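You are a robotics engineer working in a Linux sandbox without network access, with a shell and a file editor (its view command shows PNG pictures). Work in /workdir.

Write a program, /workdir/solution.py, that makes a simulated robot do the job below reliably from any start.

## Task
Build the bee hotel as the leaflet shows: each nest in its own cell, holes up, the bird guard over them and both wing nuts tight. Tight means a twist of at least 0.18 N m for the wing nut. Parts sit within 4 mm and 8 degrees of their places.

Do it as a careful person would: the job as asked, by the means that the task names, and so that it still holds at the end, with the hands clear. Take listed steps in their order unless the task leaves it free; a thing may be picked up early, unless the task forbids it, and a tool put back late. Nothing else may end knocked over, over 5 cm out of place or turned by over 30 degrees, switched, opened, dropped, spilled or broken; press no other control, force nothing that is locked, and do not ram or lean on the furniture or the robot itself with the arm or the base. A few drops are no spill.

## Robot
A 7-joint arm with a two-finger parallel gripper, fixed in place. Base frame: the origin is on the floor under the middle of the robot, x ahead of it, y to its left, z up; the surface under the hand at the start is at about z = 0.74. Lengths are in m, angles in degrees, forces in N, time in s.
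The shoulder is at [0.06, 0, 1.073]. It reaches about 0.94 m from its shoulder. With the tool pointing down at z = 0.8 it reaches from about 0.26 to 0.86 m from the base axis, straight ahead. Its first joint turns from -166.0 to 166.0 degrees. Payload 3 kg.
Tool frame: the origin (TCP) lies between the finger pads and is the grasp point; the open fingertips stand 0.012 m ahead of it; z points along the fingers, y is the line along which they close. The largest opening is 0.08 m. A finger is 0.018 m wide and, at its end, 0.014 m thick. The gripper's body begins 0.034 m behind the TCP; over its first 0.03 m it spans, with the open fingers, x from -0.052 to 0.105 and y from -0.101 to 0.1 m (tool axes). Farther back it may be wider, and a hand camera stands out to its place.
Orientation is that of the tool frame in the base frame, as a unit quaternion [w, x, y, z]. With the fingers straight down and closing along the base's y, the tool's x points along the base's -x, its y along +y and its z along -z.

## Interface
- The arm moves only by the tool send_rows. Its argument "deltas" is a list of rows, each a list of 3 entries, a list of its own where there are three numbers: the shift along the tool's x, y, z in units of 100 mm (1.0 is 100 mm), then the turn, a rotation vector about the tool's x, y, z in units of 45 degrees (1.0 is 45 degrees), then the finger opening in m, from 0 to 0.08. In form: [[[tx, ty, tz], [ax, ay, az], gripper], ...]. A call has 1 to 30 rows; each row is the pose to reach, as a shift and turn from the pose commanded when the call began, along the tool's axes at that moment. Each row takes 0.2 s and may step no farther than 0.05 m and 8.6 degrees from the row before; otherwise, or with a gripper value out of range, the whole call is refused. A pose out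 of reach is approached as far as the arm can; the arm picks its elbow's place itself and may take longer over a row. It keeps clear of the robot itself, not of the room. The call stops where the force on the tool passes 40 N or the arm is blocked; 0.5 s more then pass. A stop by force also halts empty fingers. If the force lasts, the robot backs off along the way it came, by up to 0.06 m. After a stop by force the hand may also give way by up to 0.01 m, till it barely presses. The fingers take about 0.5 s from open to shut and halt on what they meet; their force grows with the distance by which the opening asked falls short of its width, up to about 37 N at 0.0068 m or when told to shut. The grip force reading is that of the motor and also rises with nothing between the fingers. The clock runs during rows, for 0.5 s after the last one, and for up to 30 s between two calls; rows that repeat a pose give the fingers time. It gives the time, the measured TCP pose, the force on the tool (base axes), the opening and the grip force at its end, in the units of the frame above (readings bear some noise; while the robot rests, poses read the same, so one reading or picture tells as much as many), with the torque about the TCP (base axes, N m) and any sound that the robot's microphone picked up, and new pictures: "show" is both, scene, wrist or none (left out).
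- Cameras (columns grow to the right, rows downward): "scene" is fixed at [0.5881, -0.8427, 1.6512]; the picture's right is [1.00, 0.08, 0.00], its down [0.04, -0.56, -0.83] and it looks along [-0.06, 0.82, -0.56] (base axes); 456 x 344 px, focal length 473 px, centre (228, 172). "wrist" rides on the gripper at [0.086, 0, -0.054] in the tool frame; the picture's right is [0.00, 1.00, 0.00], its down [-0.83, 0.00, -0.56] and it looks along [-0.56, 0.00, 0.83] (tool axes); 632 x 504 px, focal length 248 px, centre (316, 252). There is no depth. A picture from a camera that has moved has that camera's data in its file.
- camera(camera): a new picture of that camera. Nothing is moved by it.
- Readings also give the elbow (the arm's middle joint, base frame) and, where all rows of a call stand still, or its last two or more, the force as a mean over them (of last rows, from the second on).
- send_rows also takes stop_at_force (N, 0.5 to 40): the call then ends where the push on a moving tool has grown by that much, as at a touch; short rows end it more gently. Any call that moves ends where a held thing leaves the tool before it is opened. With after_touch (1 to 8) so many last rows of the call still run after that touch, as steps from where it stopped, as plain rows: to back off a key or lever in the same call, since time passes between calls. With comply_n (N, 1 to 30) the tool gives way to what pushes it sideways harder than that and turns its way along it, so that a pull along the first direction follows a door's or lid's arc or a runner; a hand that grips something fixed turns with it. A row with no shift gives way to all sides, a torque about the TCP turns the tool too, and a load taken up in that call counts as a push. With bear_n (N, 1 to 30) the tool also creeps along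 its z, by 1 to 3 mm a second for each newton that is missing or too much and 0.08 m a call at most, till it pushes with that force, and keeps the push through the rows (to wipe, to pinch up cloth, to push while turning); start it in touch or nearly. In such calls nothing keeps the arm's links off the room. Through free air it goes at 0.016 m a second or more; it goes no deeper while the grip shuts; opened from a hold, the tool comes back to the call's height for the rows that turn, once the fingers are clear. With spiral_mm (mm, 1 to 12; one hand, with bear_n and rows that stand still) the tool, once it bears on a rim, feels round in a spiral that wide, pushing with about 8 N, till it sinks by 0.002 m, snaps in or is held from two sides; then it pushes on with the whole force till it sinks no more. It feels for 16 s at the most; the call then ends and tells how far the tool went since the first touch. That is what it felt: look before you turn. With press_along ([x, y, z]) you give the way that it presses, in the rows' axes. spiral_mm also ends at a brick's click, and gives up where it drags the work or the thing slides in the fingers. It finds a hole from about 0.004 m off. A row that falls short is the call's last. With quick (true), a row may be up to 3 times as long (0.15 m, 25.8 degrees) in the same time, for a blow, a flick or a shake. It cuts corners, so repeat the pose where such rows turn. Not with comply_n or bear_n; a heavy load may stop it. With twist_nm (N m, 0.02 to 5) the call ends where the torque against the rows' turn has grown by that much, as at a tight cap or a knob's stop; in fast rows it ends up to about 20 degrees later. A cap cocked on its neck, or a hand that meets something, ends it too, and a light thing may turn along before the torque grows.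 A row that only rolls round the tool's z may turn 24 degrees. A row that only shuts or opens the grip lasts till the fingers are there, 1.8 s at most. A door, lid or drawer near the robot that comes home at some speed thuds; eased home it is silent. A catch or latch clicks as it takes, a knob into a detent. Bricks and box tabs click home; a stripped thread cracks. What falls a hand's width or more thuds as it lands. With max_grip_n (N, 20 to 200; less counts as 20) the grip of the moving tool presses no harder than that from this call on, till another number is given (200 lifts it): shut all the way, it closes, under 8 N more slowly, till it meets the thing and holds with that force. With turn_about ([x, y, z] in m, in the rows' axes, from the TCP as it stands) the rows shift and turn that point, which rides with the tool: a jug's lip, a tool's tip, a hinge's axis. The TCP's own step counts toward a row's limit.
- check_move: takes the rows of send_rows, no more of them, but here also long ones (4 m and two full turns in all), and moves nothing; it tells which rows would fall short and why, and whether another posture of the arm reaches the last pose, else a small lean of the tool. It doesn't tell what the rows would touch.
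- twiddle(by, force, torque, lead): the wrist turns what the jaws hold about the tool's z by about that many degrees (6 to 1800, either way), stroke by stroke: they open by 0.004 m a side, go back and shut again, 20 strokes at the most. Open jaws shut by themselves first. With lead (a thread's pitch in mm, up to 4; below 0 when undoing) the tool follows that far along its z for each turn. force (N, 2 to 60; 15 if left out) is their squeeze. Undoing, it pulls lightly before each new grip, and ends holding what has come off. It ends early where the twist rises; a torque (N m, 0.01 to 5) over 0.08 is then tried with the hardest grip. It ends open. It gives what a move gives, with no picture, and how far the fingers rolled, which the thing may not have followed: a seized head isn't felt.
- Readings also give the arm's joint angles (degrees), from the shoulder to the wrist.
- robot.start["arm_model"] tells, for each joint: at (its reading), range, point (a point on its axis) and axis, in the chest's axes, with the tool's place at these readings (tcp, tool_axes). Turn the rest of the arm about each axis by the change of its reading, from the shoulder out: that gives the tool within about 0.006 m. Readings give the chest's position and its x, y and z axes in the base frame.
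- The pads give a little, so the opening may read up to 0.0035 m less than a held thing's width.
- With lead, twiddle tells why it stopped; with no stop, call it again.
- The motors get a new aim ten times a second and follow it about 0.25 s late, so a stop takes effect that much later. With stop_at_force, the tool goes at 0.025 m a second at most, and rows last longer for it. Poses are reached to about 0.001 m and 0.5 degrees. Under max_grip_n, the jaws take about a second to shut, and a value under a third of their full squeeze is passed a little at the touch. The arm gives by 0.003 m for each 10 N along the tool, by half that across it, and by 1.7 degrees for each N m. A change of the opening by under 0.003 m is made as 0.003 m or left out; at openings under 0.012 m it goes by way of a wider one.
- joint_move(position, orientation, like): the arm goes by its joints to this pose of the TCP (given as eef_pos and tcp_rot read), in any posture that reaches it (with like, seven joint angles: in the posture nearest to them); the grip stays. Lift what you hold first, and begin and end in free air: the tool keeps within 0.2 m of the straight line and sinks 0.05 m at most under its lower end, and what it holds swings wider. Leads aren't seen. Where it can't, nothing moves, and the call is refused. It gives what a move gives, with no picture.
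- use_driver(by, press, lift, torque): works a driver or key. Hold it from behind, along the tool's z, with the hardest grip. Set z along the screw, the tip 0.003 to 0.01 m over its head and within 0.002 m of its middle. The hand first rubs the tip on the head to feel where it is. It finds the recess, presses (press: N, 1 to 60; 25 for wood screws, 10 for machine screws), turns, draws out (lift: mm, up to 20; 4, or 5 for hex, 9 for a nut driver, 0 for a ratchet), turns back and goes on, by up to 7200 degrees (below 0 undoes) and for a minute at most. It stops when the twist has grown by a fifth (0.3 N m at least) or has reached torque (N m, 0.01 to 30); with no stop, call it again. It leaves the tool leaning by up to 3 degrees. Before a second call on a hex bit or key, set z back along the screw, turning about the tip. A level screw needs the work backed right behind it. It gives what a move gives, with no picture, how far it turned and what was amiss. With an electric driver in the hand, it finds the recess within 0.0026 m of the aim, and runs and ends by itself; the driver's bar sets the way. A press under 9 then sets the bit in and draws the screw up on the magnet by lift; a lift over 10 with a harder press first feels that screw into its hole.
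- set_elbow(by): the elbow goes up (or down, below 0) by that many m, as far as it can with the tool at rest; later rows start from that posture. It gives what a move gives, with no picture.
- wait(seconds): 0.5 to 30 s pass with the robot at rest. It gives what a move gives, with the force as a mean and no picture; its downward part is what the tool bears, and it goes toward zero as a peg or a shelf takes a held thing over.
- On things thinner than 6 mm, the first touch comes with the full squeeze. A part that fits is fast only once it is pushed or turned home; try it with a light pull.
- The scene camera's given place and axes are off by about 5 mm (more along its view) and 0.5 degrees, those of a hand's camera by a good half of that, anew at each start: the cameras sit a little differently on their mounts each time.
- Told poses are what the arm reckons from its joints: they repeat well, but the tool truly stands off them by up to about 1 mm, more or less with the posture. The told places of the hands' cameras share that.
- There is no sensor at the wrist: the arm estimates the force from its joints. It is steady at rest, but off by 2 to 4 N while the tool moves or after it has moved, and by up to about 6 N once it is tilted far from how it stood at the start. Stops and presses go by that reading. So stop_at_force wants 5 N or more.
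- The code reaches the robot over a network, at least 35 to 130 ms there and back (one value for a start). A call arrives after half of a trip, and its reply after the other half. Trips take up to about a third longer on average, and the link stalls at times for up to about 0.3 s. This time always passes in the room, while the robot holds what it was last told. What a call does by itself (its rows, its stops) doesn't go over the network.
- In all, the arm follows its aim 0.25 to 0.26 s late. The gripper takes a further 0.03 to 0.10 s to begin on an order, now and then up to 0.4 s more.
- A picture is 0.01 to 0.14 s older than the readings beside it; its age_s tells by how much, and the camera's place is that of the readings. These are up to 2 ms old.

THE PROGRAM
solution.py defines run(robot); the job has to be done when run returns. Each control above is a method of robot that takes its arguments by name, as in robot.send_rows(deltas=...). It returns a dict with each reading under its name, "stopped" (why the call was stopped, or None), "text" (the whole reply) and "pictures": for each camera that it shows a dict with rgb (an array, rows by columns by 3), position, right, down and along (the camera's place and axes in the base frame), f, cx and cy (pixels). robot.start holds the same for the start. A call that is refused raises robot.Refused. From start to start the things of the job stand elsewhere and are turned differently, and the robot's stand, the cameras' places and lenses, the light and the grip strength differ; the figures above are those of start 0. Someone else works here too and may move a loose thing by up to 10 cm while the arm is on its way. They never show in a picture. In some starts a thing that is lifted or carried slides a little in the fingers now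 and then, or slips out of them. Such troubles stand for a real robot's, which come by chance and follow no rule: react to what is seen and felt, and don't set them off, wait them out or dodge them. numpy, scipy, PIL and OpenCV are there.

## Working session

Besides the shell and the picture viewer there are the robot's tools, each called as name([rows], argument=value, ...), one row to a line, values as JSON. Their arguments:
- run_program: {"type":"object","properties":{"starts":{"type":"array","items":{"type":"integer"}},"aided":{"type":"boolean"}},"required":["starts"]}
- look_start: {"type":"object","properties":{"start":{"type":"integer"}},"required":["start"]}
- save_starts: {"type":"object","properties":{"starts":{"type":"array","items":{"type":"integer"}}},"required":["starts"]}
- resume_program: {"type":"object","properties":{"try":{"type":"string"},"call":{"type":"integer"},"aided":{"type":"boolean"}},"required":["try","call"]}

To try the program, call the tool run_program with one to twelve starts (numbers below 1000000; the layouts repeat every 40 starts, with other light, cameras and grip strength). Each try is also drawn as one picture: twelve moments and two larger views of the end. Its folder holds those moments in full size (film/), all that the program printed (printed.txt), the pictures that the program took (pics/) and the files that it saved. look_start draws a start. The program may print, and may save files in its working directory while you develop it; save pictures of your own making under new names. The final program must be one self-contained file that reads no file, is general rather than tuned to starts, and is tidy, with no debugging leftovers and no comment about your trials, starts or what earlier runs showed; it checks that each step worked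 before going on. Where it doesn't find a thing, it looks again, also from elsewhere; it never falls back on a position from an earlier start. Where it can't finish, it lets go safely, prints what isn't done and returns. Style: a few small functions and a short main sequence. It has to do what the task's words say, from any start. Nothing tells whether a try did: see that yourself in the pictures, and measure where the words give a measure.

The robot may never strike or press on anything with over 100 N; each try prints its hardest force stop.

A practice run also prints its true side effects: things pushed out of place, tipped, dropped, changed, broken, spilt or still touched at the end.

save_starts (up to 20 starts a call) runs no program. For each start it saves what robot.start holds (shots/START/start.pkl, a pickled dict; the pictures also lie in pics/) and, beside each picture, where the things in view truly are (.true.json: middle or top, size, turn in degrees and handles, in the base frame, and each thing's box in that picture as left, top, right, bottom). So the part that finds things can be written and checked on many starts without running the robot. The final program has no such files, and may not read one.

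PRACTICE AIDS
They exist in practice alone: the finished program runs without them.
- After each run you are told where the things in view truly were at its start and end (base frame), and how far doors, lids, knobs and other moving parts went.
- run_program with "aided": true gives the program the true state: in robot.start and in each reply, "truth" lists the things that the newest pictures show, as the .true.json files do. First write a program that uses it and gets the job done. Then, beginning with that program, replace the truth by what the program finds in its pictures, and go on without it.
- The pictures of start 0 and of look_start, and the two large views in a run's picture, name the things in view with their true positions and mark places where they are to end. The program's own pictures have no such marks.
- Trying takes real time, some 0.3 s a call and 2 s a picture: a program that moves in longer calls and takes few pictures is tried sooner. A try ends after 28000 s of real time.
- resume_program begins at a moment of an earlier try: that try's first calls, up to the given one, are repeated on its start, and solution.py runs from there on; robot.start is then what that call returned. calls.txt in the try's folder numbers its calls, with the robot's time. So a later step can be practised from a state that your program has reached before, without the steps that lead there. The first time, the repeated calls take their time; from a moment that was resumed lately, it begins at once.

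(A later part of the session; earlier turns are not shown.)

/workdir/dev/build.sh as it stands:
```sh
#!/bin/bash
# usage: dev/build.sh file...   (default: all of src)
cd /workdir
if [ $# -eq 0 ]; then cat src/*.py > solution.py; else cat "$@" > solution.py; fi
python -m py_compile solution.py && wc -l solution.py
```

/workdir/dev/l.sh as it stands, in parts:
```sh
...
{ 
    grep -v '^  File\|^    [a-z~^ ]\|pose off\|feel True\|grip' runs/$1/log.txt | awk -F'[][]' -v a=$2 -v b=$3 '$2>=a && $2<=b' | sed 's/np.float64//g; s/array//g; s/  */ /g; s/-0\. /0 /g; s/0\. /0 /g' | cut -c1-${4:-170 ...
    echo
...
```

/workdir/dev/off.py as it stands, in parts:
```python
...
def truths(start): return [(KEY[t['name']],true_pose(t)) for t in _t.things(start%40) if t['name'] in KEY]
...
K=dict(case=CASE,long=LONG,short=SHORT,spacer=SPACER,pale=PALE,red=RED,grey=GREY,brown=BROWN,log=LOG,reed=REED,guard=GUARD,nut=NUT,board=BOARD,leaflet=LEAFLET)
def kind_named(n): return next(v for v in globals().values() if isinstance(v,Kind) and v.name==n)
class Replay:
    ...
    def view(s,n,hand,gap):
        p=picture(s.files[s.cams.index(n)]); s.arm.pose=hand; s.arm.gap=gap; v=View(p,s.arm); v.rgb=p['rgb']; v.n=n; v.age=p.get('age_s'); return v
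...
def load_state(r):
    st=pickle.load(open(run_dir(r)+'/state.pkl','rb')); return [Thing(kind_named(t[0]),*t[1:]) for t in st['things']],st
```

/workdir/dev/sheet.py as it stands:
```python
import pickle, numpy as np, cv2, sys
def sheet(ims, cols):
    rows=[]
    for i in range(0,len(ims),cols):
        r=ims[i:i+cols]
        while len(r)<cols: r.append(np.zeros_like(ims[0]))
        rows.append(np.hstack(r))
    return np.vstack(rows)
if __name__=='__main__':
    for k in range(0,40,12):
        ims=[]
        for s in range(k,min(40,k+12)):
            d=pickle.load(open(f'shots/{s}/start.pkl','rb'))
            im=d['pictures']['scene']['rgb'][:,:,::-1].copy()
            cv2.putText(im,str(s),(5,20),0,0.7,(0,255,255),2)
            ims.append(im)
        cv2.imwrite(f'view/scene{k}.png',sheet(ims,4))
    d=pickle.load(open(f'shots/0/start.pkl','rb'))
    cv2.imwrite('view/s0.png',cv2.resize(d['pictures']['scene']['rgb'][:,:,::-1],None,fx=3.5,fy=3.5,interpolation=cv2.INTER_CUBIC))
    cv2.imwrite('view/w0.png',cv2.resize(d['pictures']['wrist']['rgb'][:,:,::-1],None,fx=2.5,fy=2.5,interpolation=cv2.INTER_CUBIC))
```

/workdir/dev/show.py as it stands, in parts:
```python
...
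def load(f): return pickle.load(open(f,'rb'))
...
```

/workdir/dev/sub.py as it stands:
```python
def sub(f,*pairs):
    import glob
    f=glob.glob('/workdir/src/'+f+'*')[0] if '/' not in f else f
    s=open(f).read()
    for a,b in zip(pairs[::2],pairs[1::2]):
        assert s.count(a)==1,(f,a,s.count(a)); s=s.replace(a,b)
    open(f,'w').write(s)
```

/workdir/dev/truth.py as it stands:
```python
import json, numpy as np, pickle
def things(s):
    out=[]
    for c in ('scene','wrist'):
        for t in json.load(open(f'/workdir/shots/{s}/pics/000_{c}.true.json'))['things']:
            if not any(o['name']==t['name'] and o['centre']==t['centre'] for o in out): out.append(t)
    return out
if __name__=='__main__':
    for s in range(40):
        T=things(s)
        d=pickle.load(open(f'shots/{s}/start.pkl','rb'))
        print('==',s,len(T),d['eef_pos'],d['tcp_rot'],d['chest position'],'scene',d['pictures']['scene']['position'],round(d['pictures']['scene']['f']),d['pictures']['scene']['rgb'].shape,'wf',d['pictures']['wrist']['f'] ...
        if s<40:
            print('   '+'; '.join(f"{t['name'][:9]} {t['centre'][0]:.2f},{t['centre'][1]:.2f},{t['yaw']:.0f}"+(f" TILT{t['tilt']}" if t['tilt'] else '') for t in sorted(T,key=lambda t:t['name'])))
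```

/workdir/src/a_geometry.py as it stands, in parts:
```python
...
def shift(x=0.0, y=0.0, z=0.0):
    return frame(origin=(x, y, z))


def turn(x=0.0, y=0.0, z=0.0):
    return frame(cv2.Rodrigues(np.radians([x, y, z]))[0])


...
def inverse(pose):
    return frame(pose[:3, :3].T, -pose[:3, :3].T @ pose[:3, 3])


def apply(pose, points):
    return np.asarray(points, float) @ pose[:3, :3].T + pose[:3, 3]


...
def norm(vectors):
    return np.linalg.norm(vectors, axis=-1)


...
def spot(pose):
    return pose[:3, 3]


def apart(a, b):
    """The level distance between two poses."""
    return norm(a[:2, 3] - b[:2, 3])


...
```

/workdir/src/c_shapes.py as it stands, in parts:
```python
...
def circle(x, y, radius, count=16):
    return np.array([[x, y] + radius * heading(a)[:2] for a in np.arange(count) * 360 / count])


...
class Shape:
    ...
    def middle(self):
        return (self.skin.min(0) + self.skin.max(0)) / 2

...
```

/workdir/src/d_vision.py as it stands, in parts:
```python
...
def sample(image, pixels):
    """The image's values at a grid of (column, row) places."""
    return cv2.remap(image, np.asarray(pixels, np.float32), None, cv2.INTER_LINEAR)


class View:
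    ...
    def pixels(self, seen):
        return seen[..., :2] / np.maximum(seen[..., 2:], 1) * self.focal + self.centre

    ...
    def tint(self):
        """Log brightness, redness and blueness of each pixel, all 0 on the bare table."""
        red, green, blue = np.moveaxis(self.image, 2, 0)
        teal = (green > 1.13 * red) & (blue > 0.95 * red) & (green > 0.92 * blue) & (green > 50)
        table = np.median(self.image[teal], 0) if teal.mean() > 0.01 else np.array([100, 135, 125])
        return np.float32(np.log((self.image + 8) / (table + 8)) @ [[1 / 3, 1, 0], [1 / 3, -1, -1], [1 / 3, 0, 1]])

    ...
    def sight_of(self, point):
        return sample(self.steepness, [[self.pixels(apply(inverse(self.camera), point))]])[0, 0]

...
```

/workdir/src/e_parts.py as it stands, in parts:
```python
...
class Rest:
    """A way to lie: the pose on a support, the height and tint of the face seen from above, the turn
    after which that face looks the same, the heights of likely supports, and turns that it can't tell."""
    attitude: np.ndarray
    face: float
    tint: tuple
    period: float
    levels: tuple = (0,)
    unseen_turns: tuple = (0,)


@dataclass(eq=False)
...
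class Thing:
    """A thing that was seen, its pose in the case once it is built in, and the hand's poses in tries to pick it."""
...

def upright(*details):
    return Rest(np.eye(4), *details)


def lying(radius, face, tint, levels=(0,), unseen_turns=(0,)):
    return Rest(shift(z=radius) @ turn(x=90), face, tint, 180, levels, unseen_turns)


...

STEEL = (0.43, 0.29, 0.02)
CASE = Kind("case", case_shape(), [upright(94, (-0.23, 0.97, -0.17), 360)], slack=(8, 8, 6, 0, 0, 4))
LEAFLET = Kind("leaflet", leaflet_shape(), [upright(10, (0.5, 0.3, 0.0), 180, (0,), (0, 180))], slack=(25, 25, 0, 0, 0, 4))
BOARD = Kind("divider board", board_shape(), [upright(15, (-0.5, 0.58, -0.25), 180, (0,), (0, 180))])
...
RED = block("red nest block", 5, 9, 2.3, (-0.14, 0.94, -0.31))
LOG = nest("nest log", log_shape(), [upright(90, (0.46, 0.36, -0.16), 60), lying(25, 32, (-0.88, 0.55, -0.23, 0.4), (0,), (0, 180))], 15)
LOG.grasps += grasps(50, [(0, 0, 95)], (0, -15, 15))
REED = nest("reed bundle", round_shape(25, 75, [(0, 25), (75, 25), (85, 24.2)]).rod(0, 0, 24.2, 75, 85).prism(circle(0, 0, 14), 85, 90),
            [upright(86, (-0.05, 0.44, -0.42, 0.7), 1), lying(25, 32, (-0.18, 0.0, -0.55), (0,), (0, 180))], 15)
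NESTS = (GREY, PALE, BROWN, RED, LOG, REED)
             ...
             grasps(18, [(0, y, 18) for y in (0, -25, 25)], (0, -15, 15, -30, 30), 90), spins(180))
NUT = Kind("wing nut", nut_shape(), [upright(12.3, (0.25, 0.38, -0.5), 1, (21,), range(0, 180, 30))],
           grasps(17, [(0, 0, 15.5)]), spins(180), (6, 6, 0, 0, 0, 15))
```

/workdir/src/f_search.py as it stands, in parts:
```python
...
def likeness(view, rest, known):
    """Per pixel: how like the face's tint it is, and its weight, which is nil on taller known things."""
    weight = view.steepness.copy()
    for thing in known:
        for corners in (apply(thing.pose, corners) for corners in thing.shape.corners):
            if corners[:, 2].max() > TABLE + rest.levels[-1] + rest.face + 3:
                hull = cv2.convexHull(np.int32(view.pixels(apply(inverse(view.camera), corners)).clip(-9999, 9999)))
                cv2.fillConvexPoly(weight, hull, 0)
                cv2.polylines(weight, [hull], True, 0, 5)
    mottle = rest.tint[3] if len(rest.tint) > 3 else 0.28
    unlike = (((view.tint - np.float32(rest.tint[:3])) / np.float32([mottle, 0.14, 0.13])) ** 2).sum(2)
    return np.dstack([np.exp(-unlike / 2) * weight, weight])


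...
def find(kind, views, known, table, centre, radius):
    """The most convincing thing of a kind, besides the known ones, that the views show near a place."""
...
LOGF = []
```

```bash
cd /workdir && for d in runs/027*; do echo "## $d"; grep -h 'DEV DROP\|find wing nut\|TRUE off wing\|TROUBLE in build' $d/log.txt | sed 's/  */ /g; s/np.float64//g; s/array//g' | cut -c1-150 | head -14; done
```

```text
## runs/027_start11
[25] find wing nut (([ 359., -379., 772.]), (1.0)) [(0.3, 0.42, 0.85), (0.2, 0.42, 0.68), (0.19, 0.42, 0.67)]
[25] find wing nut (([ 417., -381., 772.]), (1.0)) [(0.1, 0.14, 0.86), (0.07, 0.14, 0.72), (0.05, 0.14, 0.62)]
[42] === DEV DROP wing nut
[46] TRUE off wing nut [ -2.03 18.8 -32.52] at [0.358, -0.378, 0.772] tilt 0
[48] TRUE off wing nut [ -2.03 18.8 -32.52] at [0.358, -0.378, 0.772] tilt 0
[50] TRUE off wing nut [ -2.03 18.8 -32.52] at [0.358, -0.378, 0.772] tilt 0
[50] find wing nut (([ 358., -378., 772.]), (1.0)) [(0.12, 0.16, 0.88), (0.1, 0.16, 0.78), (0.07, 0.16, 0.68)]
[67] === DEV DROP wing nut
[70] TRUE off wing nut [ 20.04 -4.97 -123.83] at [0.434, -0.556, 0.751] tilt 0
[72] TRUE off wing nut [ 20.04 -4.97 -123.83] at [0.434, -0.556, 0.751] tilt 0
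[74] TRUE off wing nut [ 20.04 -4.97 -123.83] at [0.434, -0.556, 0.751] tilt 0
[74] find wing nut None []
[77] TRUE off wing nut [0. 0. 9.] at [0.434, -0.556, 0.751] tilt 0
[80] TRUE off wing nut [0. 0. 9.] at [0.434, -0.556, 0.751] tilt 0
## runs/027_start14
[26] find wing nut (([ 435., -383., 772.]), (1.0)) [(0.29, 0.38, 0.87), (0.21, 0.38, 0.75), (0.19, 0.38, 0.7)]
[26] find wing nut (([ 377., -385., 772.]), (1.0)) [(0.14, 0.28, 0.71), (0.12, 0.28, 0.65), (0.1, 0.28, 0.58)]
[38] === DEV DROP wing nut
[42] TRUE off wing nut [ -3.53 19.06 -32.72] at [0.434, -0.383, 0.772] tilt 0
[44] TRUE off wing nut [ -3.53 19.06 -32.72] at [0.434, -0.383, 0.772] tilt 0
[46] TRUE off wing nut [ -3.53 19.06 -32.72] at [0.434, -0.383, 0.772] tilt 0
[46] find wing nut None [(0.09, 0.13, 0.82), (0.07, 0.13, 0.71), (0.06, 0.13, 0.66)]
[49] TRUE off wing nut [0. 0. 9.] at [0.434, -0.383, 0.772] tilt 0
[53] TRUE off wing nut [0. 0. 9.] at [0.434, -0.383, 0.772] tilt 0
[55] TRUE off wing nut [0. 0. 9.] at [0.434, -0.383, 0.772] tilt 0
[58] TRUE off wing nut [0. 0. 9.] at [0.434, -0.383, 0.772] tilt 0
[68] TRUE off wing nut [0. 0. 9.] at [0.434, -0.383, 0.772] tilt 0
[68] TRUE off wing nut [ 46.59 26.19 -90.8 ] at [0.434, -0.383, 0.772] tilt 0
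[70] TRUE off wing nut [0. 0. 9.] at [0.434, -0.383, 0.772] tilt 0
## runs/027_start21
[24] find wing nut (([ 367., -389., 772.]), (1.0)) [(0.42, 0.52, 0.9), (0.28, 0.52, 0.73), (0.2, 0.52, 0.61)]
[24] find wing nut (([ 425., -388., 772.]), (1.0)) [(0.2, 0.22, 0.95), (0.14, 0.22, 0.79), (0.14, 0.22, 0.79)]
[36] === DEV DROP wing nut
[40] TRUE off wing nut [ -6.47 16.69 -33.04] at [0.363, -0.391, 0.774] tilt 22
[42] TRUE off wing nut [ -6.47 16.69 -33.04] at [0.363, -0.391, 0.774] tilt 22
[44] TRUE off wing nut [ -6.47 16.69 -33.04] at [0.363, -0.391, 0.774] tilt 22
[44] find wing nut (([ 363., -392., 772.]), (1.0)) [(0.14, 0.31, 0.67), (0.14, 0.31, 0.67), (0.11, 0.31, 0.6)]
[61] === DEV DROP wing nut
[64] TRUE off wing nut [ 18.58 -7.8 -125.83] at [0.394, -0.58, 0.751] tilt 0
[66] TRUE off wing nut [ 18.58 -7.8 -125.83] at [0.394, -0.58, 0.751] tilt 0
[68] TRUE off wing nut [ 18.58 -7.8 -125.83] at [0.394, -0.58, 0.751] tilt 0
[68] find wing nut None [(0.03, 0.13, 0.47), (0.03, 0.13, 0.44), (0.03, 0.13, 0.43)]
[71] TRUE off wing nut [0. 0. 9.] at [0.394, -0.58, 0.751] tilt 0
[74] TRUE off wing nut [0. 0. 9.] at [0.394, -0.58, 0.751] tilt 0
## runs/027_start4
[25] find wing nut (([ 478., -289., 772.]), (1.0)) [(0.42, 0.58, 0.85), (0.27, 0.58, 0.69), (0.27, 0.33, 0.9)]
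[25] find wing nut (([ 535., -288., 772.]), (1.0)) [(0.27, 0.33, 0.9), (0.21, 0.33, 0.79), (0.18, 0.33, 0.74)]
[37] === DEV DROP wing nut
[41] TRUE off wing nut [ -2.43 19.9 -32.32] at [0.477, -0.287, 0.772] tilt 0
[43] TRUE off wing nut [ -2.43 19.9 -32.32] at [0.477, -0.287, 0.772] tilt 0
[45] TRUE off wing nut [ -2.43 19.9 -32.32] at [0.477, -0.287, 0.772] tilt 0
[45] find wing nut (([ 477., -287., 772.]), (1.0)) [(0.1, 0.14, 0.86), (0.09, 0.14, 0.81), (0.06, 0.14, 0.65)]
[62] === DEV DROP wing nut
[65] TRUE off wing nut [ 19.94 6.04 -123.51] at [0.508, -0.498, 0.751] tilt 0
[67] TRUE off wing nut [ 19.94 6.04 -123.51] at [0.508, -0.498, 0.751] tilt 0
[69] TRUE off wing nut [ 19.94 6.04 -123.51] at [0.508, -0.498, 0.751] tilt 0
[69] find wing nut None []
[72] TRUE off wing nut [0. 0. 9.] at [0.508, -0.498, 0.751] tilt 0
[75] TRUE off wing nut [0. 0. 9.] at [0.508, -0.498, 0.751] tilt 0
```

```bash
cd /workdir && cat > dev/tnut.py <<'E'
import sys; sys.path.insert(0,'/workdir/dev')
import off; from off import *
cases=[('027_start11',74),('027_start11',50),('027_start14',46),('027_start21',68),('027_start4',69),('027_start4',45)]
ims=[]
for r,n in cases:
    R=Replay(r); T=pickle.load(open(R.d+'/truth.pkl','rb')); _,st=load_state(r)
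    f=[f for f in R.F if len(f['views'])==3 and f['views'][-1][0]==n]
    if not f:
        print(r,n,'nofit'); continue
    f=f[0]; R.arm.mount=f['mount']; V=[R.view(*v) for v in f['views']]
    eye=spot(V[0].camera)
    c=[x for x in T[n] if x['name'].endswith('wing nut')]
    for x in c:
        m=1000*np.array(x['centre']); row=[]
        for v in V:
            p=v.pixels(apply(inverse(v.camera),m)).astype(int)
            if (p>25).all() and p[0]<600 and p[1]<400:
                ring=v.pixels(apply(inverse(v.camera),m+np.c_[circle(0,0,5.8),np.full(16,1.3)]))
                print(r,n,m,v.n,np.median(sample(v.tint,ring[None])[0],0),round(float(v.sight_of(m)),2))
                row.append(cv2.resize(v.rgb[p[1]-25:p[1]+25,p[0]-25:p[0]+25,::-1],None,fx=3,fy=3,interpolation=cv2.INTER_CUBIC))
        ims+=row
while len(ims)%8: ims.append(ims[0]*0)
cv2.imwrite('view/a.png',np.vstack([np.hstack(ims[i:i+8]) for i in range(0,len(ims),8)]))
E
python dev/tnut.py
```

```text
027_start11 74 [ 434. -556.  751.] 70 [ 0.39  0.21 -0.04] 0.58
027_start11 74 [ 434. -556.  751.] 72 [ 0.05  0.35 -0.63] 0.59
027_start11 74 [ 434. -556.  751.] 74 [ 0.3   0.25 -0.3 ] 0.59
027_start11 74 [ 358. -378.  772.] 70 [-0.12  0.4  -0.71] 0.41
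027_start11 74 [ 358. -378.  772.] 72 [ 0.44  0.18 -0.09] 0.48
027_start11 74 [ 358. -378.  772.] 74 [ 0.26  0.27 -0.28] 0.07
027_start11 50 [ 416. -381.  772.] 46 [0.42 0.22 0.04] 0.56
027_start11 50 [ 416. -381.  772.] 48 [ 0.07  0.35 -0.61] 0.3
027_start11 50 [ 416. -381.  772.] 50 [ 0.21  0.34 -0.46] 0.42
027_start11 50 [ 358. -378.  772.] 46 [ 0.31  0.22 -0.24] 0.53
027_start11 50 [ 358. -378.  772.] 48 [ 0.07  0.34 -0.62] 0.55
027_start11 50 [ 358. -378.  772.] 50 [ 0.45  0.24 -0.05] 0.56
027_start14 46 [ 434. -383.  772.] 42 [ 0.45  0.3  -0.32] 0.53
027_start14 46 [ 434. -383.  772.] 44 [-0.05  0.51 -0.71] 0.56
027_start14 46 [ 434. -383.  772.] 46 [ 0.42  0.27 -0.31] 0.57
027_start14 46 [ 377. -386.  772.] 42 [-0.    0.49 -0.65] 0.38
027_start14 46 [ 377. -386.  772.] 44 [-0.02  0.5  -0.69] 0.82
027_start14 46 [ 377. -386.  772.] 46 [ 0.38  0.28 -0.37] 0.59
027_start21 68 [ 394. -580.  751.] 64 [ 0.36  0.28 -0.37] 0.58
027_start21 68 [ 394. -580.  751.] 66 [ 0.08  0.37 -0.69] 0.59
027_start21 68 [ 394. -580.  751.] 68 [ 0.34  0.24 -0.33] 0.58
027_start21 68 [ 363. -391.  774.] 64 [ 0.29  0.31 -0.45] 0.51
027_start21 68 [ 363. -391.  774.] 66 [-0.09  0.43 -0.78] 0.38
027_start21 68 [ 363. -391.  774.] 68 [-0.11  0.47 -0.55] 0.06
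027_start4 69 [ 508. -498.  751.] 65 [ 0.43  0.29 -0.2 ] 0.6
027_start4 69 [ 508. -498.  751.] 67 [ 0.04  0.5  -0.65] 0.6
027_start4 69 [ 508. -498.  751.] 69 [0.5  0.29 0.03] 0.59
027_start4 69 [ 477. -287.  772.] 67 [ 0.37  0.32 -0.48] 0.22
027_start4 69 [ 477. -287.  772.] 69 [ 0.36  0.31 -0.2 ] 0.04
027_start4 45 [ 535. -288.  772.] 41 [ 0.37  0.36 -0.47] 0.49
027_start4 45 [ 535. -288.  772.] 43 [ 0.14  0.47 -0.6 ] 0.3
027_start4 45 [ 535. -288.  772.] 45 [ 0.43  0.3  -0.33] 0.49
027_start4 45 [ 477. -287.  772.] 41 [ 0.5   0.3  -0.26] 0.54
027_start4 45 [ 477. -287.  772.] 43 [ 0.11  0.48 -0.65] 0.56
027_start4 45 [ 477. -287.  772.] 45 [ 0.52  0.3  -0.05] 0.56
```

View /workdir/view/a.png

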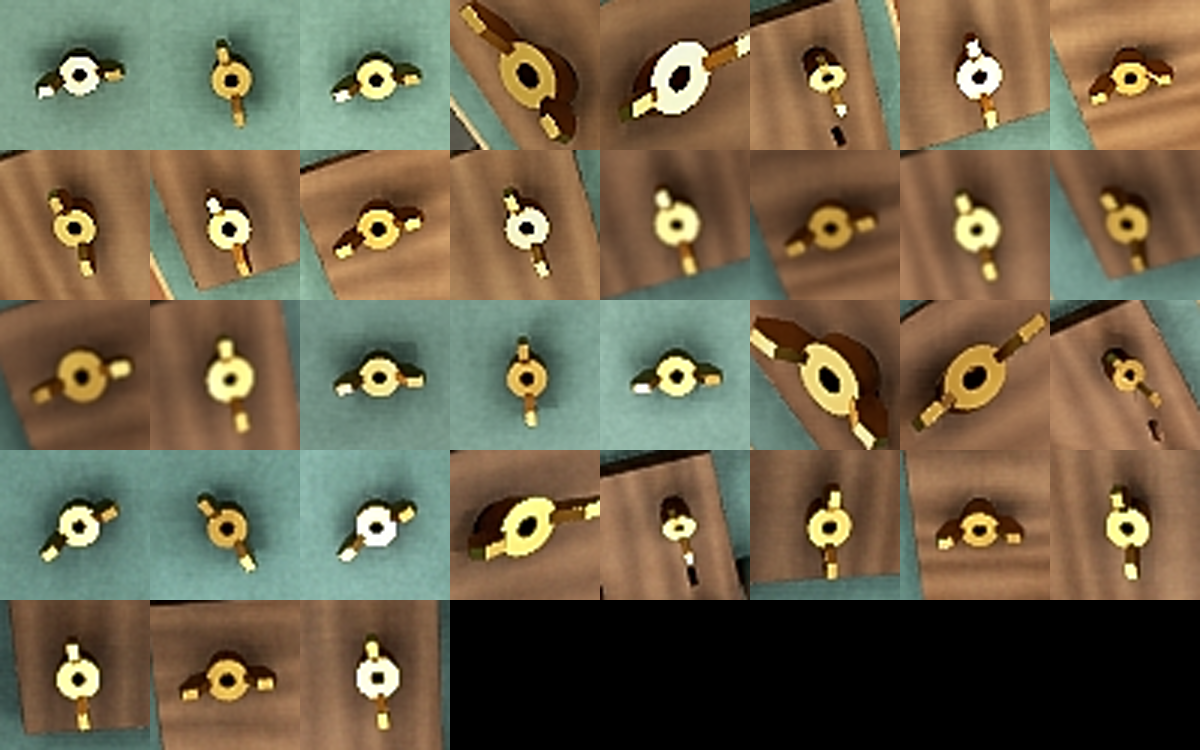

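```bash
cd /workdir && python - <<'E'
import sys; sys.path.insert(0,'dev')
from sub import sub
sub('f_','''    mottle = rest.tint[3] if len(rest.tint) > 3 else 0.28
    unlike = (((view.tint - np.float32(rest.tint[:3])) / np.float32([mottle, 0.14, 0.13])) ** 2).sum(2)
''','''    spread = np.float32([rest.shading, 0.14, 0.13])
    unlike = np.min([(((view.tint - tint) / spread) ** 2).sum(2) for tint in np.atleast_2d(np.float32(rest.tint))], 0)
''')
sub('e_','''    """A way to lie: the pose on a support, the height and tint of the face seen from above, the turn
    after which that face looks the same, the heights of likely supports, and turns that it can't tell."""''',
'''    """A way to lie: the pose on a support, the height and tints of the face seen from above, the turn
    after which that face looks the same, the heights of likely supports, turns that the face can't tell,
    and how much its brightness varies."""''',
'''    unseen_turns: tuple = (0,)
''','''    unseen_turns: tuple = (0,)
    shading: float = 0.28
''',
'''def upright(*details):
    return Rest(np.eye(4), *details)


def lying(radius, face, tint, levels=(0,), unseen_turns=(0,)):
    return Rest(shift(z=radius) @ turn(x=90), face, tint, 180, levels, unseen_turns)
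''','''def upright(*details, **more):
    return Rest(np.eye(4), *details, **more)


def lying(radius, face, tint, *details, **more):
    return Rest(shift(z=radius) @ turn(x=90), face, tint, 180, *details, **more)
''',
'lying(25, 32, (-0.88, 0.55, -0.23, 0.4), (0,), (0, 180))','lying(25, 32, (-0.88, 0.55, -0.23), (0,), (0, 180), 0.4)',
'upright(86, (-0.05, 0.44, -0.42, 0.7), 1)','upright(86, (-0.05, 0.44, -0.42), 1, shading=0.7)',
'STEEL = (0.43, 0.29, 0.02)\n','STEEL = (0.43, 0.29, 0.02)\nBRASS = ((0.02, 0.43, -0.66), (0.33, 0.3, -0.38), (0.46, 0.25, -0.08))\n',
'upright(12.3, (0.25, 0.38, -0.5), 1, (21,), range(0, 180, 30))','upright(12.3, BRASS, 1, (0, 15, 21), range(0, 180, 30))')
E
cat > dev/tnut2.py <<'E'
import sys; sys.path.insert(0,'/workdir/dev')
import off; from off import *
def rows(): return [(round(float(c*s*s),2),round(float(c),2),round(float(s),2),int(p[2,3]-740)) for _,_,p,c,s,o in sorted(off.LOGF,key=lambda e:-e[3]*e[4]**2) if not o]
def distinct(t):
    r=[(round(float(c*s*s),2),round(float(s),2)) for _,_,p,c,s,o in off.LOGF if not o and (t is None or apart(p,t.pose)>10) and s>0.48]
    return sorted(r)[::-1][:2]
for r,n in [('027_start11',74),('027_start11',50),('027_start14',46),('027_start21',44),('027_start21',68),('027_start4',69),('027_start4',45)]:
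    R=Replay(r); T=pickle.load(open(R.d+'/truth.pkl','rb')); _,st=load_state(r)
    f=[f for f in R.F if len(f['views'])==3 and f['views'][-1][0]==n and f['name']=='wing nut' and f['share']<0.55][0]; R.arm.mount=f['mount']; V=[R.view(*v) for v in f['views']]
    O=[Thing(kind_named(a),b) for a,b in f['others']]
    off.LOGF.clear(); t0=time.time(); t=find(NUT,V,O,st['table'],spot(f['before']),200)
    print(r,n,t and t.middle.round(1),rows()[:3],'other',distinct(t),f'{time.time()-t0:.0f}s')
for r in sorted(glob.glob('/workdir/runs/02[3567]_start*')):
    try: R=Replay(r); things,st=load_state(r)
    except Exception as e: continue
    fs=[f for f in R.F if len(f['slack'])==12][:2]
    if len(fs)<2: continue
    R.arm.mount=st['mount']; V=[R.view(*v) for f in fs for v in f['views']]
    s=int(r.split('start')[-1]); tr=truths(s); O=[Thing(K[a],p) for a,p in tr if a not in('nut','spacer')]+[t for t in things if t.kind in (BOARD,LEAFLET)]
    out=[]
    for k in range(2):
        off.LOGF.clear(); t0=time.time(); t=find(NUT,V,O,st['table'],st['middle'],650)
        if t: O.append(t); out.append((min((norm(spot(p)-spot(t.pose)) for a,p in tr if a=='nut')).round(1).item(),rows()[0]))
    print(r[-11:],out,'false',distinct(t),f'{time.time()-t0:.0f}s',flush=True)
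E
timeout 560 python dev/tnut2.py
```

```text
027_start11 74 [ 435.2 -555.4  751. ] [(0.42, 0.55, 0.88, 0), (0.42, 0.55, 0.87, 0), (0.26, 0.55, 0.69, 0)] other [] 1s
027_start11 50 [ 358.2 -378.1  772. ] [(0.44, 0.57, 0.88, 20), (0.36, 0.57, 0.79, 20), (0.26, 0.57, 0.67, 20)] other [] 2s
027_start14 46 [ 434.2 -382.3  772. ] [(0.38, 0.56, 0.82, 20), (0.28, 0.56, 0.71, 20), (0.24, 0.56, 0.66, 20)] other [] 1s
027_start21 44 [ 362.7 -391.9  772. ] [(0.19, 0.44, 0.66, 20), (0.19, 0.44, 0.66, 20), (0.16, 0.44, 0.6, 21)] other [(0.04, 0.55), (0.04, 0.49)] 2s
027_start21 68 [ 394.5 -580.3  751. ] [(0.48, 0.57, 0.92, 0), (0.35, 0.57, 0.78, 0), (0.29, 0.57, 0.72, 0)] other [(0.18, 0.56), (0.15, 0.52)] 1s
027_start4 69 [ 508.7 -498.1  751. ] [(0.43, 0.5, 0.93, 0), (0.43, 0.5, 0.93, 0), (0.25, 0.5, 0.71, 0)] other [] 1s
027_start4 45 [ 477.4 -287.1  772. ] [(0.43, 0.58, 0.86, 20), (0.38, 0.58, 0.81, 20), (0.24, 0.58, 0.65, 20)] other [] 1s
023_start12 [(1.5, (0.45, 0.59, 0.87, 20)), (0.7, (0.39, 0.51, 0.87, 20))] false [] 2s
023_start15 [(1.4, (0.42, 0.58, 0.85, 20)), (0.8, (0.35, 0.45, 0.88, 20))] false [(0.07, 0.55), (0.06, 0.52)] 3s
023_start16 [(0.8, (0.36, 0.43, 0.92, 20)), (0.7, (0.26, 0.47, 0.75, 20))] false [(0.04, 0.49)] 2s
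023_start19 [(2.3, (0.31, 0.46, 0.81, 20)), (1.5, (0.23, 0.4, 0.77, 20))] false [(0.08, 0.62), (0.08, 0.48)] 2s
023_start31 [(1.1, (0.34, 0.61, 0.75, 20)), (1.2, (0.27, 0.46, 0.77, 20))] false [] 2s
/023_start5 [(0.7, (0.43, 0.5, 0.92, 20)), (0.8, (0.39, 0.56, 0.83, 20))] false [] 3s
/023_start7 [(1.2, (0.51, 0.6, 0.92, 20)), (1.3, (0.45, 0.57, 0.89, 20))] false [(0.08, 0.57), (0.08, 0.56)] 3s
/023_start8 [(1.2, (0.42, 0.51, 0.91, 20)), (1.1, (0.39, 0.52, 0.87, 20))] false [] 3s
/025_start1 [(1.2, (0.38, 0.51, 0.86, 20)), (1.1, (0.3, 0.51, 0.77, 20))] false [] 3s
025_start15 [(1.4, (0.39, 0.58, 0.82, 20)), (0.8, (0.36, 0.46, 0.88, 20))] false [] 3s
025_start19 [(2.3, (0.3, 0.48, 0.79, 20)), (1.6, (0.25, 0.41, 0.77, 20))] false [] 2s
/025_start4 [(0.8, (0.45, 0.55, 0.9, 20)), (0.6, (0.43, 0.56, 0.88, 20))] false [(0.04, 0.48)] 3s
026_start11 [(0.5, (0.44, 0.58, 0.88, 21)), (1.0, (0.31, 0.43, 0.85, 21))] false [(0.04, 0.49), (0.04, 0.49)] 3s
026_start12 [(1.1, (0.45, 0.59, 0.87, 20)), (0.3, (0.43, 0.52, 0.91, 20))] false [] 2s
026_start14 [(1.2, (0.5, 0.62, 0.89, 20)), (1.4, (0.39, 0.52, 0.86, 20))] false [(0.06, 0.53), (0.06, 0.53)] 3s
026_start16 [(0.8, (0.42, 0.45, 0.97, 20)), (0.6, (0.36, 0.46, 0.89, 20))] false [(0.04, 0.51)] 3s
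026_start21 [(0.6, (0.51, 0.61, 0.91, 20)), (0.2, (0.41, 0.51, 0.9, 20))] false [] 2s
/026_start9 [(1.4, (0.47, 0.54, 0.93, 20)), (57.8, (0.34, 0.47, 0.85, 20))] false [] 2s
027_start11 [(0.8, (0.43, 0.59, 0.86, 21)), (1.1, (0.31, 0.44, 0.85, 20))] false [(0.04, 0.52), (0.04, 0.49)] 2s
027_start14 [(1.1, (0.45, 0.6, 0.87, 20)), (1.1, (0.28, 0.56, 0.71, 20))] false [(0.07, 0.62), (0.07, 0.58)] 2s
027_start21 [(0.7, (0.53, 0.59, 0.95, 21)), (0.3, (0.44, 0.54, 0.9, 20))] false [] 2s
/027_start4 [(0.6, (0.46, 0.56, 0.9, 20)), (0.8, (0.37, 0.51, 0.85, 20))] false [(0.05, 0.52), (0.05, 0.51)] 3s
```

```bash
cd /workdir && dev/build.sh src/*.py dev/instr.py
```

```text
1469 solution.py
```

run_program(starts=[22,23,24,25,26,27,28,29], aided=true)

```text
start 22: the program ran to its end; ended at 731 s after 433 calls; force stops 0; side effects: none; picture: runs/028_start22/film.png
truly, at the start (base frame, m): bee hotel case middle [0.537, -0.292, 0.814], turned -136.0 degrees; long divider middle [0.302, -0.455, 0.79], turned -137.0 degrees; short divider middle [0.28, -0.39, 0.79], turned -137.0 degrees; spacer middle [0.359, -0.576, 0.762], turned -87.0 degrees; short divider middle [0.24, -0.348, 0.79], turned -137.0 degrees; spacer middle [0.325, -0.284, 0.759], turned -12.0 degrees; pale nest block middle [0.413, -0.174, 0.785], turned 86.0 degrees; reed bundle middle [0.848, -0.119, 0.785], turned 43.0 degrees; red nest block middle [0.451, -0.065, 0.785], turned -102.0 degrees; grey nest block middle [0.799, 0.015, 0.785], turned -33.0 degrees; brown nest block middle [0.664, -0.168, 0.785], turned -29.0 degrees; reed bundle middle [0.616, -0.094, 0.785], turned 27.0 degrees; nest log middle [0.588, 0.036, 0.785], turned -93.0 degrees; bird guard middle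 [0.393, -0.558, 0.748], turned 30.0 degrees; wing nut middle [0.166, -0.497, 0.772], turned -137.0 degrees; wing nut middle [0.127, -0.454, 0.772], turned -137.0 degrees
truly, at the end (base frame, m): bee hotel case middle [0.537, -0.292, 0.814], turned -136.0 degrees; long divider middle [0.512, -0.267, 0.788], turned -136.0 degrees; short divider middle [0.492, -0.287, 0.788], turned 134.0 degrees; short divider middle [0.533, -0.247, 0.788], turned 134.0 degrees; spacer middle [0.47, -0.223, 0.842], turned -10.0 degrees; pale nest block middle [0.575, -0.248, 0.798], turned 135.0 degrees; reed bundle middle [0.451, -0.285, 0.798], turned 41.0 degrees; red nest block middle [0.491, -0.328, 0.798], turned -136.0 degrees; grey nest block middle [0.534, -0.207, 0.798], turned -46.0 degrees; brown nest block middle [0.492, -0.247, 0.798], turned -136.0 degrees; reed bundle middle [0.534, -0.288, 0.798], turned 131.0 degrees; nest log middle [0.577, -0.333, 0.798], turned -154.0 degrees; bird guard middle [0.512, -0.267, 0.869], turned 44.0 degrees; wing nut middle [0.555, -0.31, 0.888], turned -169.0 degrees; wing nut middle [0.47, -0.223, 0.888], turned -158.0 degrees; leaflet middle [0.694, -0.556, 0.873], turned -135.0 degrees
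The bee hotel is built and both wing nuts are tight.

start 23: the program ran to its end; ended at 852 s after 468 calls; force stops 0; side effects: none; picture: runs/028_start23/film.png
truly, at the start (base frame, m): bee hotel case middle [0.423, 0.58, 0.814], turned 35.0 degrees; long divider middle [0.573, 0.351, 0.79], turned -46.0 degrees; short divider middle [0.509, 0.329, 0.79], turned -46.0 degrees; spacer middle [0.61, 0.49, 0.75], turned 36.0 degrees; short divider middle [0.467, 0.288, 0.79], turned -46.0 degrees; spacer middle [0.521, 0.358, 0.774], turned -42.0 degrees; pale nest block middle [0.355, 0.361, 0.785], turned -91.0 degrees; reed bundle middle [0.041, 0.697, 0.785], turned -6.0 degrees; red nest block middle [0.237, 0.781, 0.785], turned -174.0 degrees; grey nest block middle [0.039, 0.807, 0.785], turned -36.0 degrees; brown nest block middle [0.108, 0.753, 0.785], turned -67.0 degrees; reed bundle middle [0.177, 0.632, 0.785], turned 175.0 degrees; nest log middle [0.267, 0.457, 0.785], turned 1.0 degrees; bird guard middle [0.651, 0.447, 0.748], turned -50.0 degrees; wing nut middle [0.617, 0.216, 0.772], turned -46.0 degrees; wing nut middle [0.576, 0.176, 0.772], turned -46.0 degrees
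truly, at the end (base frame, m): bee hotel case middle [0.423, 0.578, 0.814], turned 35.0 degrees; long divider middle [0.443, 0.549, 0.788], turned -145.0 degrees; short divider middle [0.467, 0.566, 0.788], turned -55.0 degrees; spacer middle [0.408, 0.6, 0.842], turned -137.0 degrees; short divider middle [0.419, 0.533, 0.788], turned -55.0 degrees; spacer middle [0.478, 0.499, 0.842], turned -38.0 degrees; pale nest block middle [0.379, 0.539, 0.798], turned -145.0 degrees; reed bundle middle [0.426, 0.573, 0.798], turned -134.0 degrees; red nest block middle [0.475, 0.607, 0.798], turned 125.0 degrees; grey nest block middle [0.412, 0.492, 0.798], turned -145.0 degrees; brown nest block middle [0.459, 0.525, 0.798], turned -56.0 degrees; reed bundle middle [0.507, 0.557, 0.798], turned 149.0 degrees; nest log middle [0.388, 0.626, 0.798], turned 6.0 degrees; bird guard middle [0.443, 0.549, 0.869], turned 35.0 degrees; wing nut middle [0.408, 0.599, 0.888], turned -177.0 degrees; wing nut middle [0.478, 0.499, 0.888], turned -175.0 degrees
The bee hotel is built and both wing nuts are tight.

start 24: the program ran to its end; ended at 929 s after 525 calls; force stops 0; side effects: none; picture: runs/028_start24/film.png
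truly, at the start (base frame, m): bee hotel case middle [0.585, 0.079, 0.814], turned 93.0 degrees; long divider middle [0.505, -0.16, 0.79], turned -93.0 degrees; short divider middle [0.444, -0.129, 0.79], turned -93.0 degrees; spacer middle [0.433, -0.355, 0.759], turned -34.0 degrees; short divider middle [0.386, -0.126, 0.79], turned -93.0 degrees; spacer middle [0.382, 0.036, 0.759], turned -46.0 degrees; pale nest block middle [0.519, 0.272, 0.785], turned -32.0 degrees; reed bundle middle [0.521, 0.619, 0.785], turned -170.0 degrees; red nest block middle [0.586, 0.416, 0.785], turned 17.0 degrees; grey nest block middle [0.637, 0.334, 0.785], turned -42.0 degrees; brown nest block middle [0.396, 0.397, 0.785], turned 145.0 degrees; reed bundle middle [0.356, 0.121, 0.785], turned 6.0 degrees; nest log middle [0.439, 0.493, 0.785], turned -110.0 degrees; bird guard middle [0.663, -0.162, 0.748], turned -76.0 degrees; wing nut middle [0.436, -0.285, 0.772], turned -93.0 degrees; wing nut middle [0.378, -0.282, 0.772], turned -93.0 degrees
truly, at the end (base frame, m): bee hotel case middle [0.585, 0.079, 0.814], turned 93.0 degrees; long divider middle [0.62, 0.081, 0.788], turned -87.0 degrees; short divider middle [0.618, 0.109, 0.788], turned -177.0 degrees; short divider middle [0.621, 0.052, 0.788], turned -177.0 degrees; spacer middle [0.558, 0.077, 0.842], turned 26.0 degrees; pale nest block middle [0.594, 0.022, 0.798], turned 3.0 degrees; reed bundle middle [0.59, 0.079, 0.798], turned 106.0 degrees; red nest block middle [0.588, 0.136, 0.798], turned 3.0 degrees; grey nest block middle [0.652, 0.025, 0.798], turned -88.0 degrees; brown nest block middle [0.649, 0.082, 0.798], turned -87.0 degrees; reed bundle middle [0.645, 0.138, 0.798], turned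 17.0 degrees; nest log middle [0.526, 0.076, 0.798], turned -178.0 degrees; bird guard middle [0.62, 0.08, 0.869], turned -87.0 degrees; wing nut middle [0.681, 0.084, 0.888], turned -124.0 degrees; wing nut middle [0.559, 0.077, 0.888], turned -120.0 degrees; leaflet middle [0.89, 0.057, 0.873], turned -90.0 degrees
The bee hotel is built and both wing nuts are tight.

start 25: the program ran to its end; ended at 878 s after 499 calls; force stops 0; side effects: none; picture: runs/028_start25/film.png
truly, at the start (base frame, m): bee hotel case middle [0.457, 0.487, 0.814], turned 47.0 degrees; long divider middle [0.604, 0.181, 0.79], turned -45.0 degrees; short divider middle [0.54, 0.156, 0.79], turned -45.0 degrees; spacer middle [0.389, 0.233, 0.759], turned 83.0 degrees; short divider middle [0.5, 0.115, 0.79], turned -45.0 degrees; spacer middle [0.762, 0.248, 0.762], turned -140.0 degrees; pale nest block middle [0.107, 0.8, 0.785], turned 46.0 degrees; reed bundle middle [0.212, 0.511, 0.785], turned 115.0 degrees; red nest block middle [0.37, 0.643, 0.785], turned 88.0 degrees; grey nest block middle [0.277, 0.401, 0.785], turned -84.0 degrees; brown nest block middle [0.264, 0.752, 0.785], turned 158.0 degrees; reed bundle middle [0.153, 0.654, 0.785], turned -133.0 degrees; nest log middle [0.088, 0.56, 0.785], turned 13.0 degrees; bird guard middle [0.719, 0.29, 0.748], turned -34.0 degrees; wing nut middle [0.652, 0.047, 0.772], turned -45.0 degrees; wing nut middle [0.611, 0.006, 0.772], turned -45.0 degrees
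truly, at the end (base frame, m): bee hotel case middle [0.459, 0.488, 0.814], turned 48.0 degrees; long divider middle [0.485, 0.465, 0.788], turned -132.0 degrees; short divider middle [0.465, 0.443, 0.788], turned -42.0 degrees; spacer middle [0.53, 0.423, 0.842], turned 102.0 degrees; short divider middle [0.504, 0.486, 0.788], turned -42.0 degrees; pale nest block middle [0.424, 0.442, 0.798], turned 138.0 degrees; reed bundle middle [0.545, 0.488, 0.798], turned 118.0 degrees; red nest block middle [0.502, 0.526, 0.798], turned 48.0 degrees; grey nest block middle [0.467, 0.403, 0.798], turned -133.0 degrees; brown nest block middle [0.506, 0.445, 0.798], turned 137.0 degrees; reed bundle middle [0.462, 0.484, 0.798], turned 94.0 degrees; nest log middle [0.414, 0.526, 0.798], turned -9.0 degrees; bird guard middle [0.485, 0.465, 0.869], turned 47.0 degrees; wing nut middle [0.44, 0.506, 0.888], turned 173.0 degrees; wing nut middle [0.53, 0.424, 0.888], turned -179.0 degrees; leaflet middle [0.617, 0.681, 0.873], turned -39.0 degrees
The bee hotel is built and both wing nuts are tight.

start 26: the program ran to its end; ended at 833 s after 483 calls; force stops 0; side effects: none; picture: runs/028_start26/film.png
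truly, at the start (base frame, m): bee hotel case middle [0.495, 0.083, 0.814], turned 87.0 degrees; long divider middle [0.484, -0.195, 0.79], turned -93.0 degrees; short divider middle [0.423, -0.164, 0.79], turned -93.0 degrees; spacer middle [0.383, -0.066, 0.759], turned -176.0 degrees; short divider middle [0.365, -0.161, 0.79], turned -93.0 degrees; spacer middle [0.562, -0.237, 0.762], turned 118.0 degrees; pale nest block middle [0.398, 0.246, 0.785], turned 18.0 degrees; reed bundle middle [0.461, 0.531, 0.785], turned -1.0 degrees; red nest block middle [0.822, 0.336, 0.785], turned 29.0 degrees; grey nest block middle [0.454, 0.404, 0.785], turned 52.0 degrees; brown nest block middle [0.568, 0.282, 0.785], turned -149.0 degrees; reed bundle middle [0.33, 0.144, 0.785], turned -149.0 degrees; nest log middle [0.485, 0.303, 0.785], turned -163.0 degrees; bird guard middle [0.612, -0.191, 0.748], turned -97.0 degrees; wing nut middle [0.416, -0.32, 0.772], turned -93.0 degrees; wing nut middle [0.358, -0.317, 0.772], turned -93.0 degrees
truly, at the end (base frame, m): bee hotel case middle [0.495, 0.083, 0.814], turned 87.0 degrees; long divider middle [0.53, 0.081, 0.788], turned -93.0 degrees; short divider middle [0.532, 0.11, 0.788], turned 178.0 degrees; short divider middle [0.529, 0.052, 0.788], turned 177.0 degrees; spacer middle [0.47, 0.084, 0.842], turned 170.0 degrees; pale nest block middle [0.498, 0.024, 0.798], turned -2.0 degrees; reed bundle middle [0.502, 0.081, 0.798], turned -78.0 degrees; red nest block middle [0.504, 0.14, 0.798], turned -93.0 degrees; grey nest block middle [0.557, 0.022, 0.798], turned 88.0 degrees; brown nest block middle [0.56, 0.08, 0.798], turned -2.0 degrees; reed bundle middle [0.561, 0.137, 0.798], turned -167.0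 degrees; nest log middle [0.436, 0.086, 0.798], turned 114.0 degrees; bird guard middle [0.53, 0.081, 0.869], turned -93.0 degrees; wing nut middle [0.591, 0.078, 0.888], turned -121.0 degrees; wing nut middle [0.469, 0.084, 0.888], turned -115.0 degrees; divider board middle [0.42, -0.222, 0.754], turned -93.0 degrees
The bee hotel is built and both wing nuts are tight.

start 27: the program ran to its end; ended at 772 s after 450 calls; force stops 0; side effects: none; picture: runs/028_start27/film.png
truly, at the start (base frame, m): bee hotel case middle [0.288, 0.451, 0.814], turned 146.0 degrees; long divider middle [0.512, 0.249, 0.79], turned -38.0 degrees; short divider middle [0.452, 0.217, 0.79], turned -38.0 degrees; spacer middle [0.568, 0.415, 0.762], turned 6.0 degrees; short divider middle [0.416, 0.171, 0.79], turned -38.0 degrees; spacer middle [0.686, 0.29, 0.746], turned 47.0 degrees; pale nest block middle [0.459, 0.612, 0.785], turned 46.0 degrees; reed bundle middle [0.28, 0.694, 0.785], turned 154.0 degrees; red nest block middle [0.178, 0.71, 0.785], turned 131.0 degrees; grey nest block middle [0.122, 0.66, 0.785], turned 73.0 degrees; brown nest block middle [0.081, 0.567, 0.785], turned -164.0 degrees; reed bundle middle [0.016, 0.65, 0.785], turned 145.0 degrees; nest log middle [0.054, 0.773, 0.785], turned 105.0 degrees; bird guard middle [0.598, 0.382, 0.748], turned -44.0 degrees; wing nut middle [0.575, 0.121, 0.772], turned -38.0 degrees; wing nut middle [0.539, 0.075, 0.772], turned -38.0 degrees
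truly, at the end (base frame, m): bee hotel case middle [0.288, 0.451, 0.814], turned 146.0 degrees; long divider middle [0.308, 0.48, 0.788], turned -34.0 degrees; short divider middle [0.284, 0.496, 0.788], turned -124.0 degrees; short divider middle [0.331, 0.463, 0.788], turned -124.0 degrees; spacer middle [0.273, 0.43, 0.842], turned -43.0 degrees; pale nest block middle [0.34, 0.423, 0.798], turned 55.0 degrees; reed bundle middle [0.291, 0.455, 0.798], turned 119.0 degrees; red nest block middle [0.244, 0.489, 0.798], turned -124.0 degrees; grey nest block middle [0.371, 0.471, 0.798], turned 55.0 degrees; brown nest block middle [0.325, 0.505, 0.798], turned -35.0 degrees; reed bundle middle [0.275, 0.536, 0.798], turned 127.0 degrees; nest log middle [0.254, 0.403, 0.798], turned 51.0 degrees; bird guard middle [0.308, 0.48, 0.869], turned -34.0 degrees; wing nut middle [0.342, 0.53, 0.888], turned -63.0 degrees; wing nut middle [0.273, 0.43, 0.888], turned -69.0 degrees; divider board middle [0.497, 0.181, 0.754], turned -38.0 degrees
The bee hotel is built and both wing nuts are tight.

start 28: the program ran to its end; ended at 791 s after 446 calls; force stops 1, the hardest at 40 N; side effects: none; picture: runs/028_start28/film.png
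truly, at the start (base frame, m): bee hotel case middle [0.366, 0.545, 0.814], turned 43.0 degrees; long divider middle [0.519, 0.336, 0.79], turned -49.0 degrees; short divider middle [0.454, 0.317, 0.79], turned -49.0 degrees; spacer middle [0.579, 0.052, 0.759], turned 164.0 degrees; short divider middle [0.411, 0.279, 0.79], turned -49.0 degrees; spacer middle [0.541, 0.418, 0.759], turned 147.0 degrees; pale nest block middle [0.201, 0.463, 0.785], turned -127.0 degrees; reed bundle middle [0.075, 0.53, 0.785], turned -2.0 degrees; red nest block middle [0.311, 0.841, 0.785], turned -44.0 degrees; grey nest block middle [0.207, 0.814, 0.785], turned 28.0 degrees; brown nest block middle [0.061, 0.679, 0.785], turned 158.0 degrees; reed bundle middle [0.251, 0.398, 0.785], turned -125.0 degrees; nest log middle [0.223, 0.709, 0.785], turned 74.0 degrees; bird guard middle [0.746, 0.376, 0.748], turned -9.0 degrees; wing nut middle [0.557, 0.199, 0.772], turned -49.0 degrees; wing nut middle [0.513, 0.161, 0.772], turned -49.0 degrees
truly, at the end (base frame, m): bee hotel case middle [0.366, 0.545, 0.814], turned 43.0 degrees; long divider middle [0.39, 0.519, 0.788], turned -137.0 degrees; short divider middle [0.369, 0.499, 0.788], turned -47.0 degrees; spacer middle [0.432, 0.474, 0.842], turned -142.0 degrees; short divider middle [0.412, 0.539, 0.788], turned -47.0 degrees; spacer middle [0.349, 0.564, 0.842], turned 174.0 degrees; pale nest block middle [0.328, 0.5, 0.798], turned 133.0 degrees; reed bundle middle [0.369, 0.541, 0.798], turned -154.0 degrees; red nest block middle [0.414, 0.579, 0.798], turned 43.0 degrees; grey nest block middle [0.368, 0.458, 0.798], turned 43.0 degrees; brown nest block middle [0.409, 0.497, 0.798], turned 133.0 degrees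; reed bundle middle [0.453, 0.536, 0.798], turned -141.0 degrees; nest log middle [0.327, 0.587, 0.798], turned 62.0 degrees; bird guard middle [0.39, 0.52, 0.869], turned 43.0 degrees; wing nut middle [0.432, 0.474, 0.888], turned -166.0 degrees; wing nut middle [0.349, 0.563, 0.888], turned -167.0 degrees
The bee hotel is built and both wing nuts are tight.

start 29: the program ran to its end; ended at 786 s after 456 calls; force stops 0; side effects: none; picture: runs/028_start29/film.png
truly, at the start (base frame, m): bee hotel case middle [0.576, 0.097, 0.814], turned 86.0 degrees; long divider middle [0.429, -0.227, 0.79], turned -91.0 degrees; short divider middle [0.368, -0.198, 0.79], turned -91.0 degrees; spacer middle [0.376, -0.077, 0.759], turned -174.0 degrees; short divider middle [0.31, -0.197, 0.79], turned -91.0 degrees; spacer middle [0.458, -0.375, 0.759], turned 68.0 degrees; pale nest block middle [0.397, 0.189, 0.785], turned 112.0 degrees; reed bundle middle [0.324, 0.47, 0.785], turned 124.0 degrees; red nest block middle [0.524, 0.336, 0.785], turned 153.0 degrees; grey nest block middle [0.389, 0.375, 0.785], turned -122.0 degrees; brown nest block middle [0.645, 0.366, 0.785], turned 160.0 degrees; reed bundle middle [0.322, 0.092, 0.785], turned -55.0 degrees; nest log middle [0.618, 0.521, 0.785], turned 67.0 degrees; bird guard middle [0.616, -0.288, 0.748], turned -39.0 degrees; wing nut middle [0.366, -0.354, 0.772], turned -91.0 degrees; wing nut middle [0.308, -0.353, 0.772], turned -91.0 degrees
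truly, at the end (base frame, m): bee hotel case middle [0.575, 0.097, 0.814], turned 86.0 degrees; long divider middle [0.611, 0.094, 0.788], turned -94.0 degrees; short divider middle [0.609, 0.065, 0.788], turned 176.0 degrees; spacer middle [0.549, 0.098, 0.842], turned -149.0 degrees; short divider middle [0.613, 0.123, 0.788], turned -4.0 degrees; spacer middle [0.672, 0.09, 0.842], turned 119.0 degrees; pale nest block middle [0.578, 0.039, 0.798], turned 86.0 degrees; reed bundle middle [0.58, 0.097, 0.798], turned 45.0 degrees; red nest block middle [0.586, 0.154, 0.798], turned 176.0 degrees; grey nest block middle [0.636, 0.034, 0.798], turned -94.0 degrees; brown nest block middle [0.64, 0.092, 0.798], turned -93.0 degrees; reed bundle middle [0.644, 0.15, 0.798], turned -74.0 degrees; nest log middle [0.517, 0.102, 0.798], turned 8.0 degrees; bird guard middle [0.61, 0.095, 0.869], turned -94.0 degrees; wing nut middle [0.55, 0.099, 0.888], turned 65.0 degrees; wing nut middle [0.672, 0.09, 0.888], turned 61.0 degrees
The bee hotel is built and both wing nuts are tight.
```

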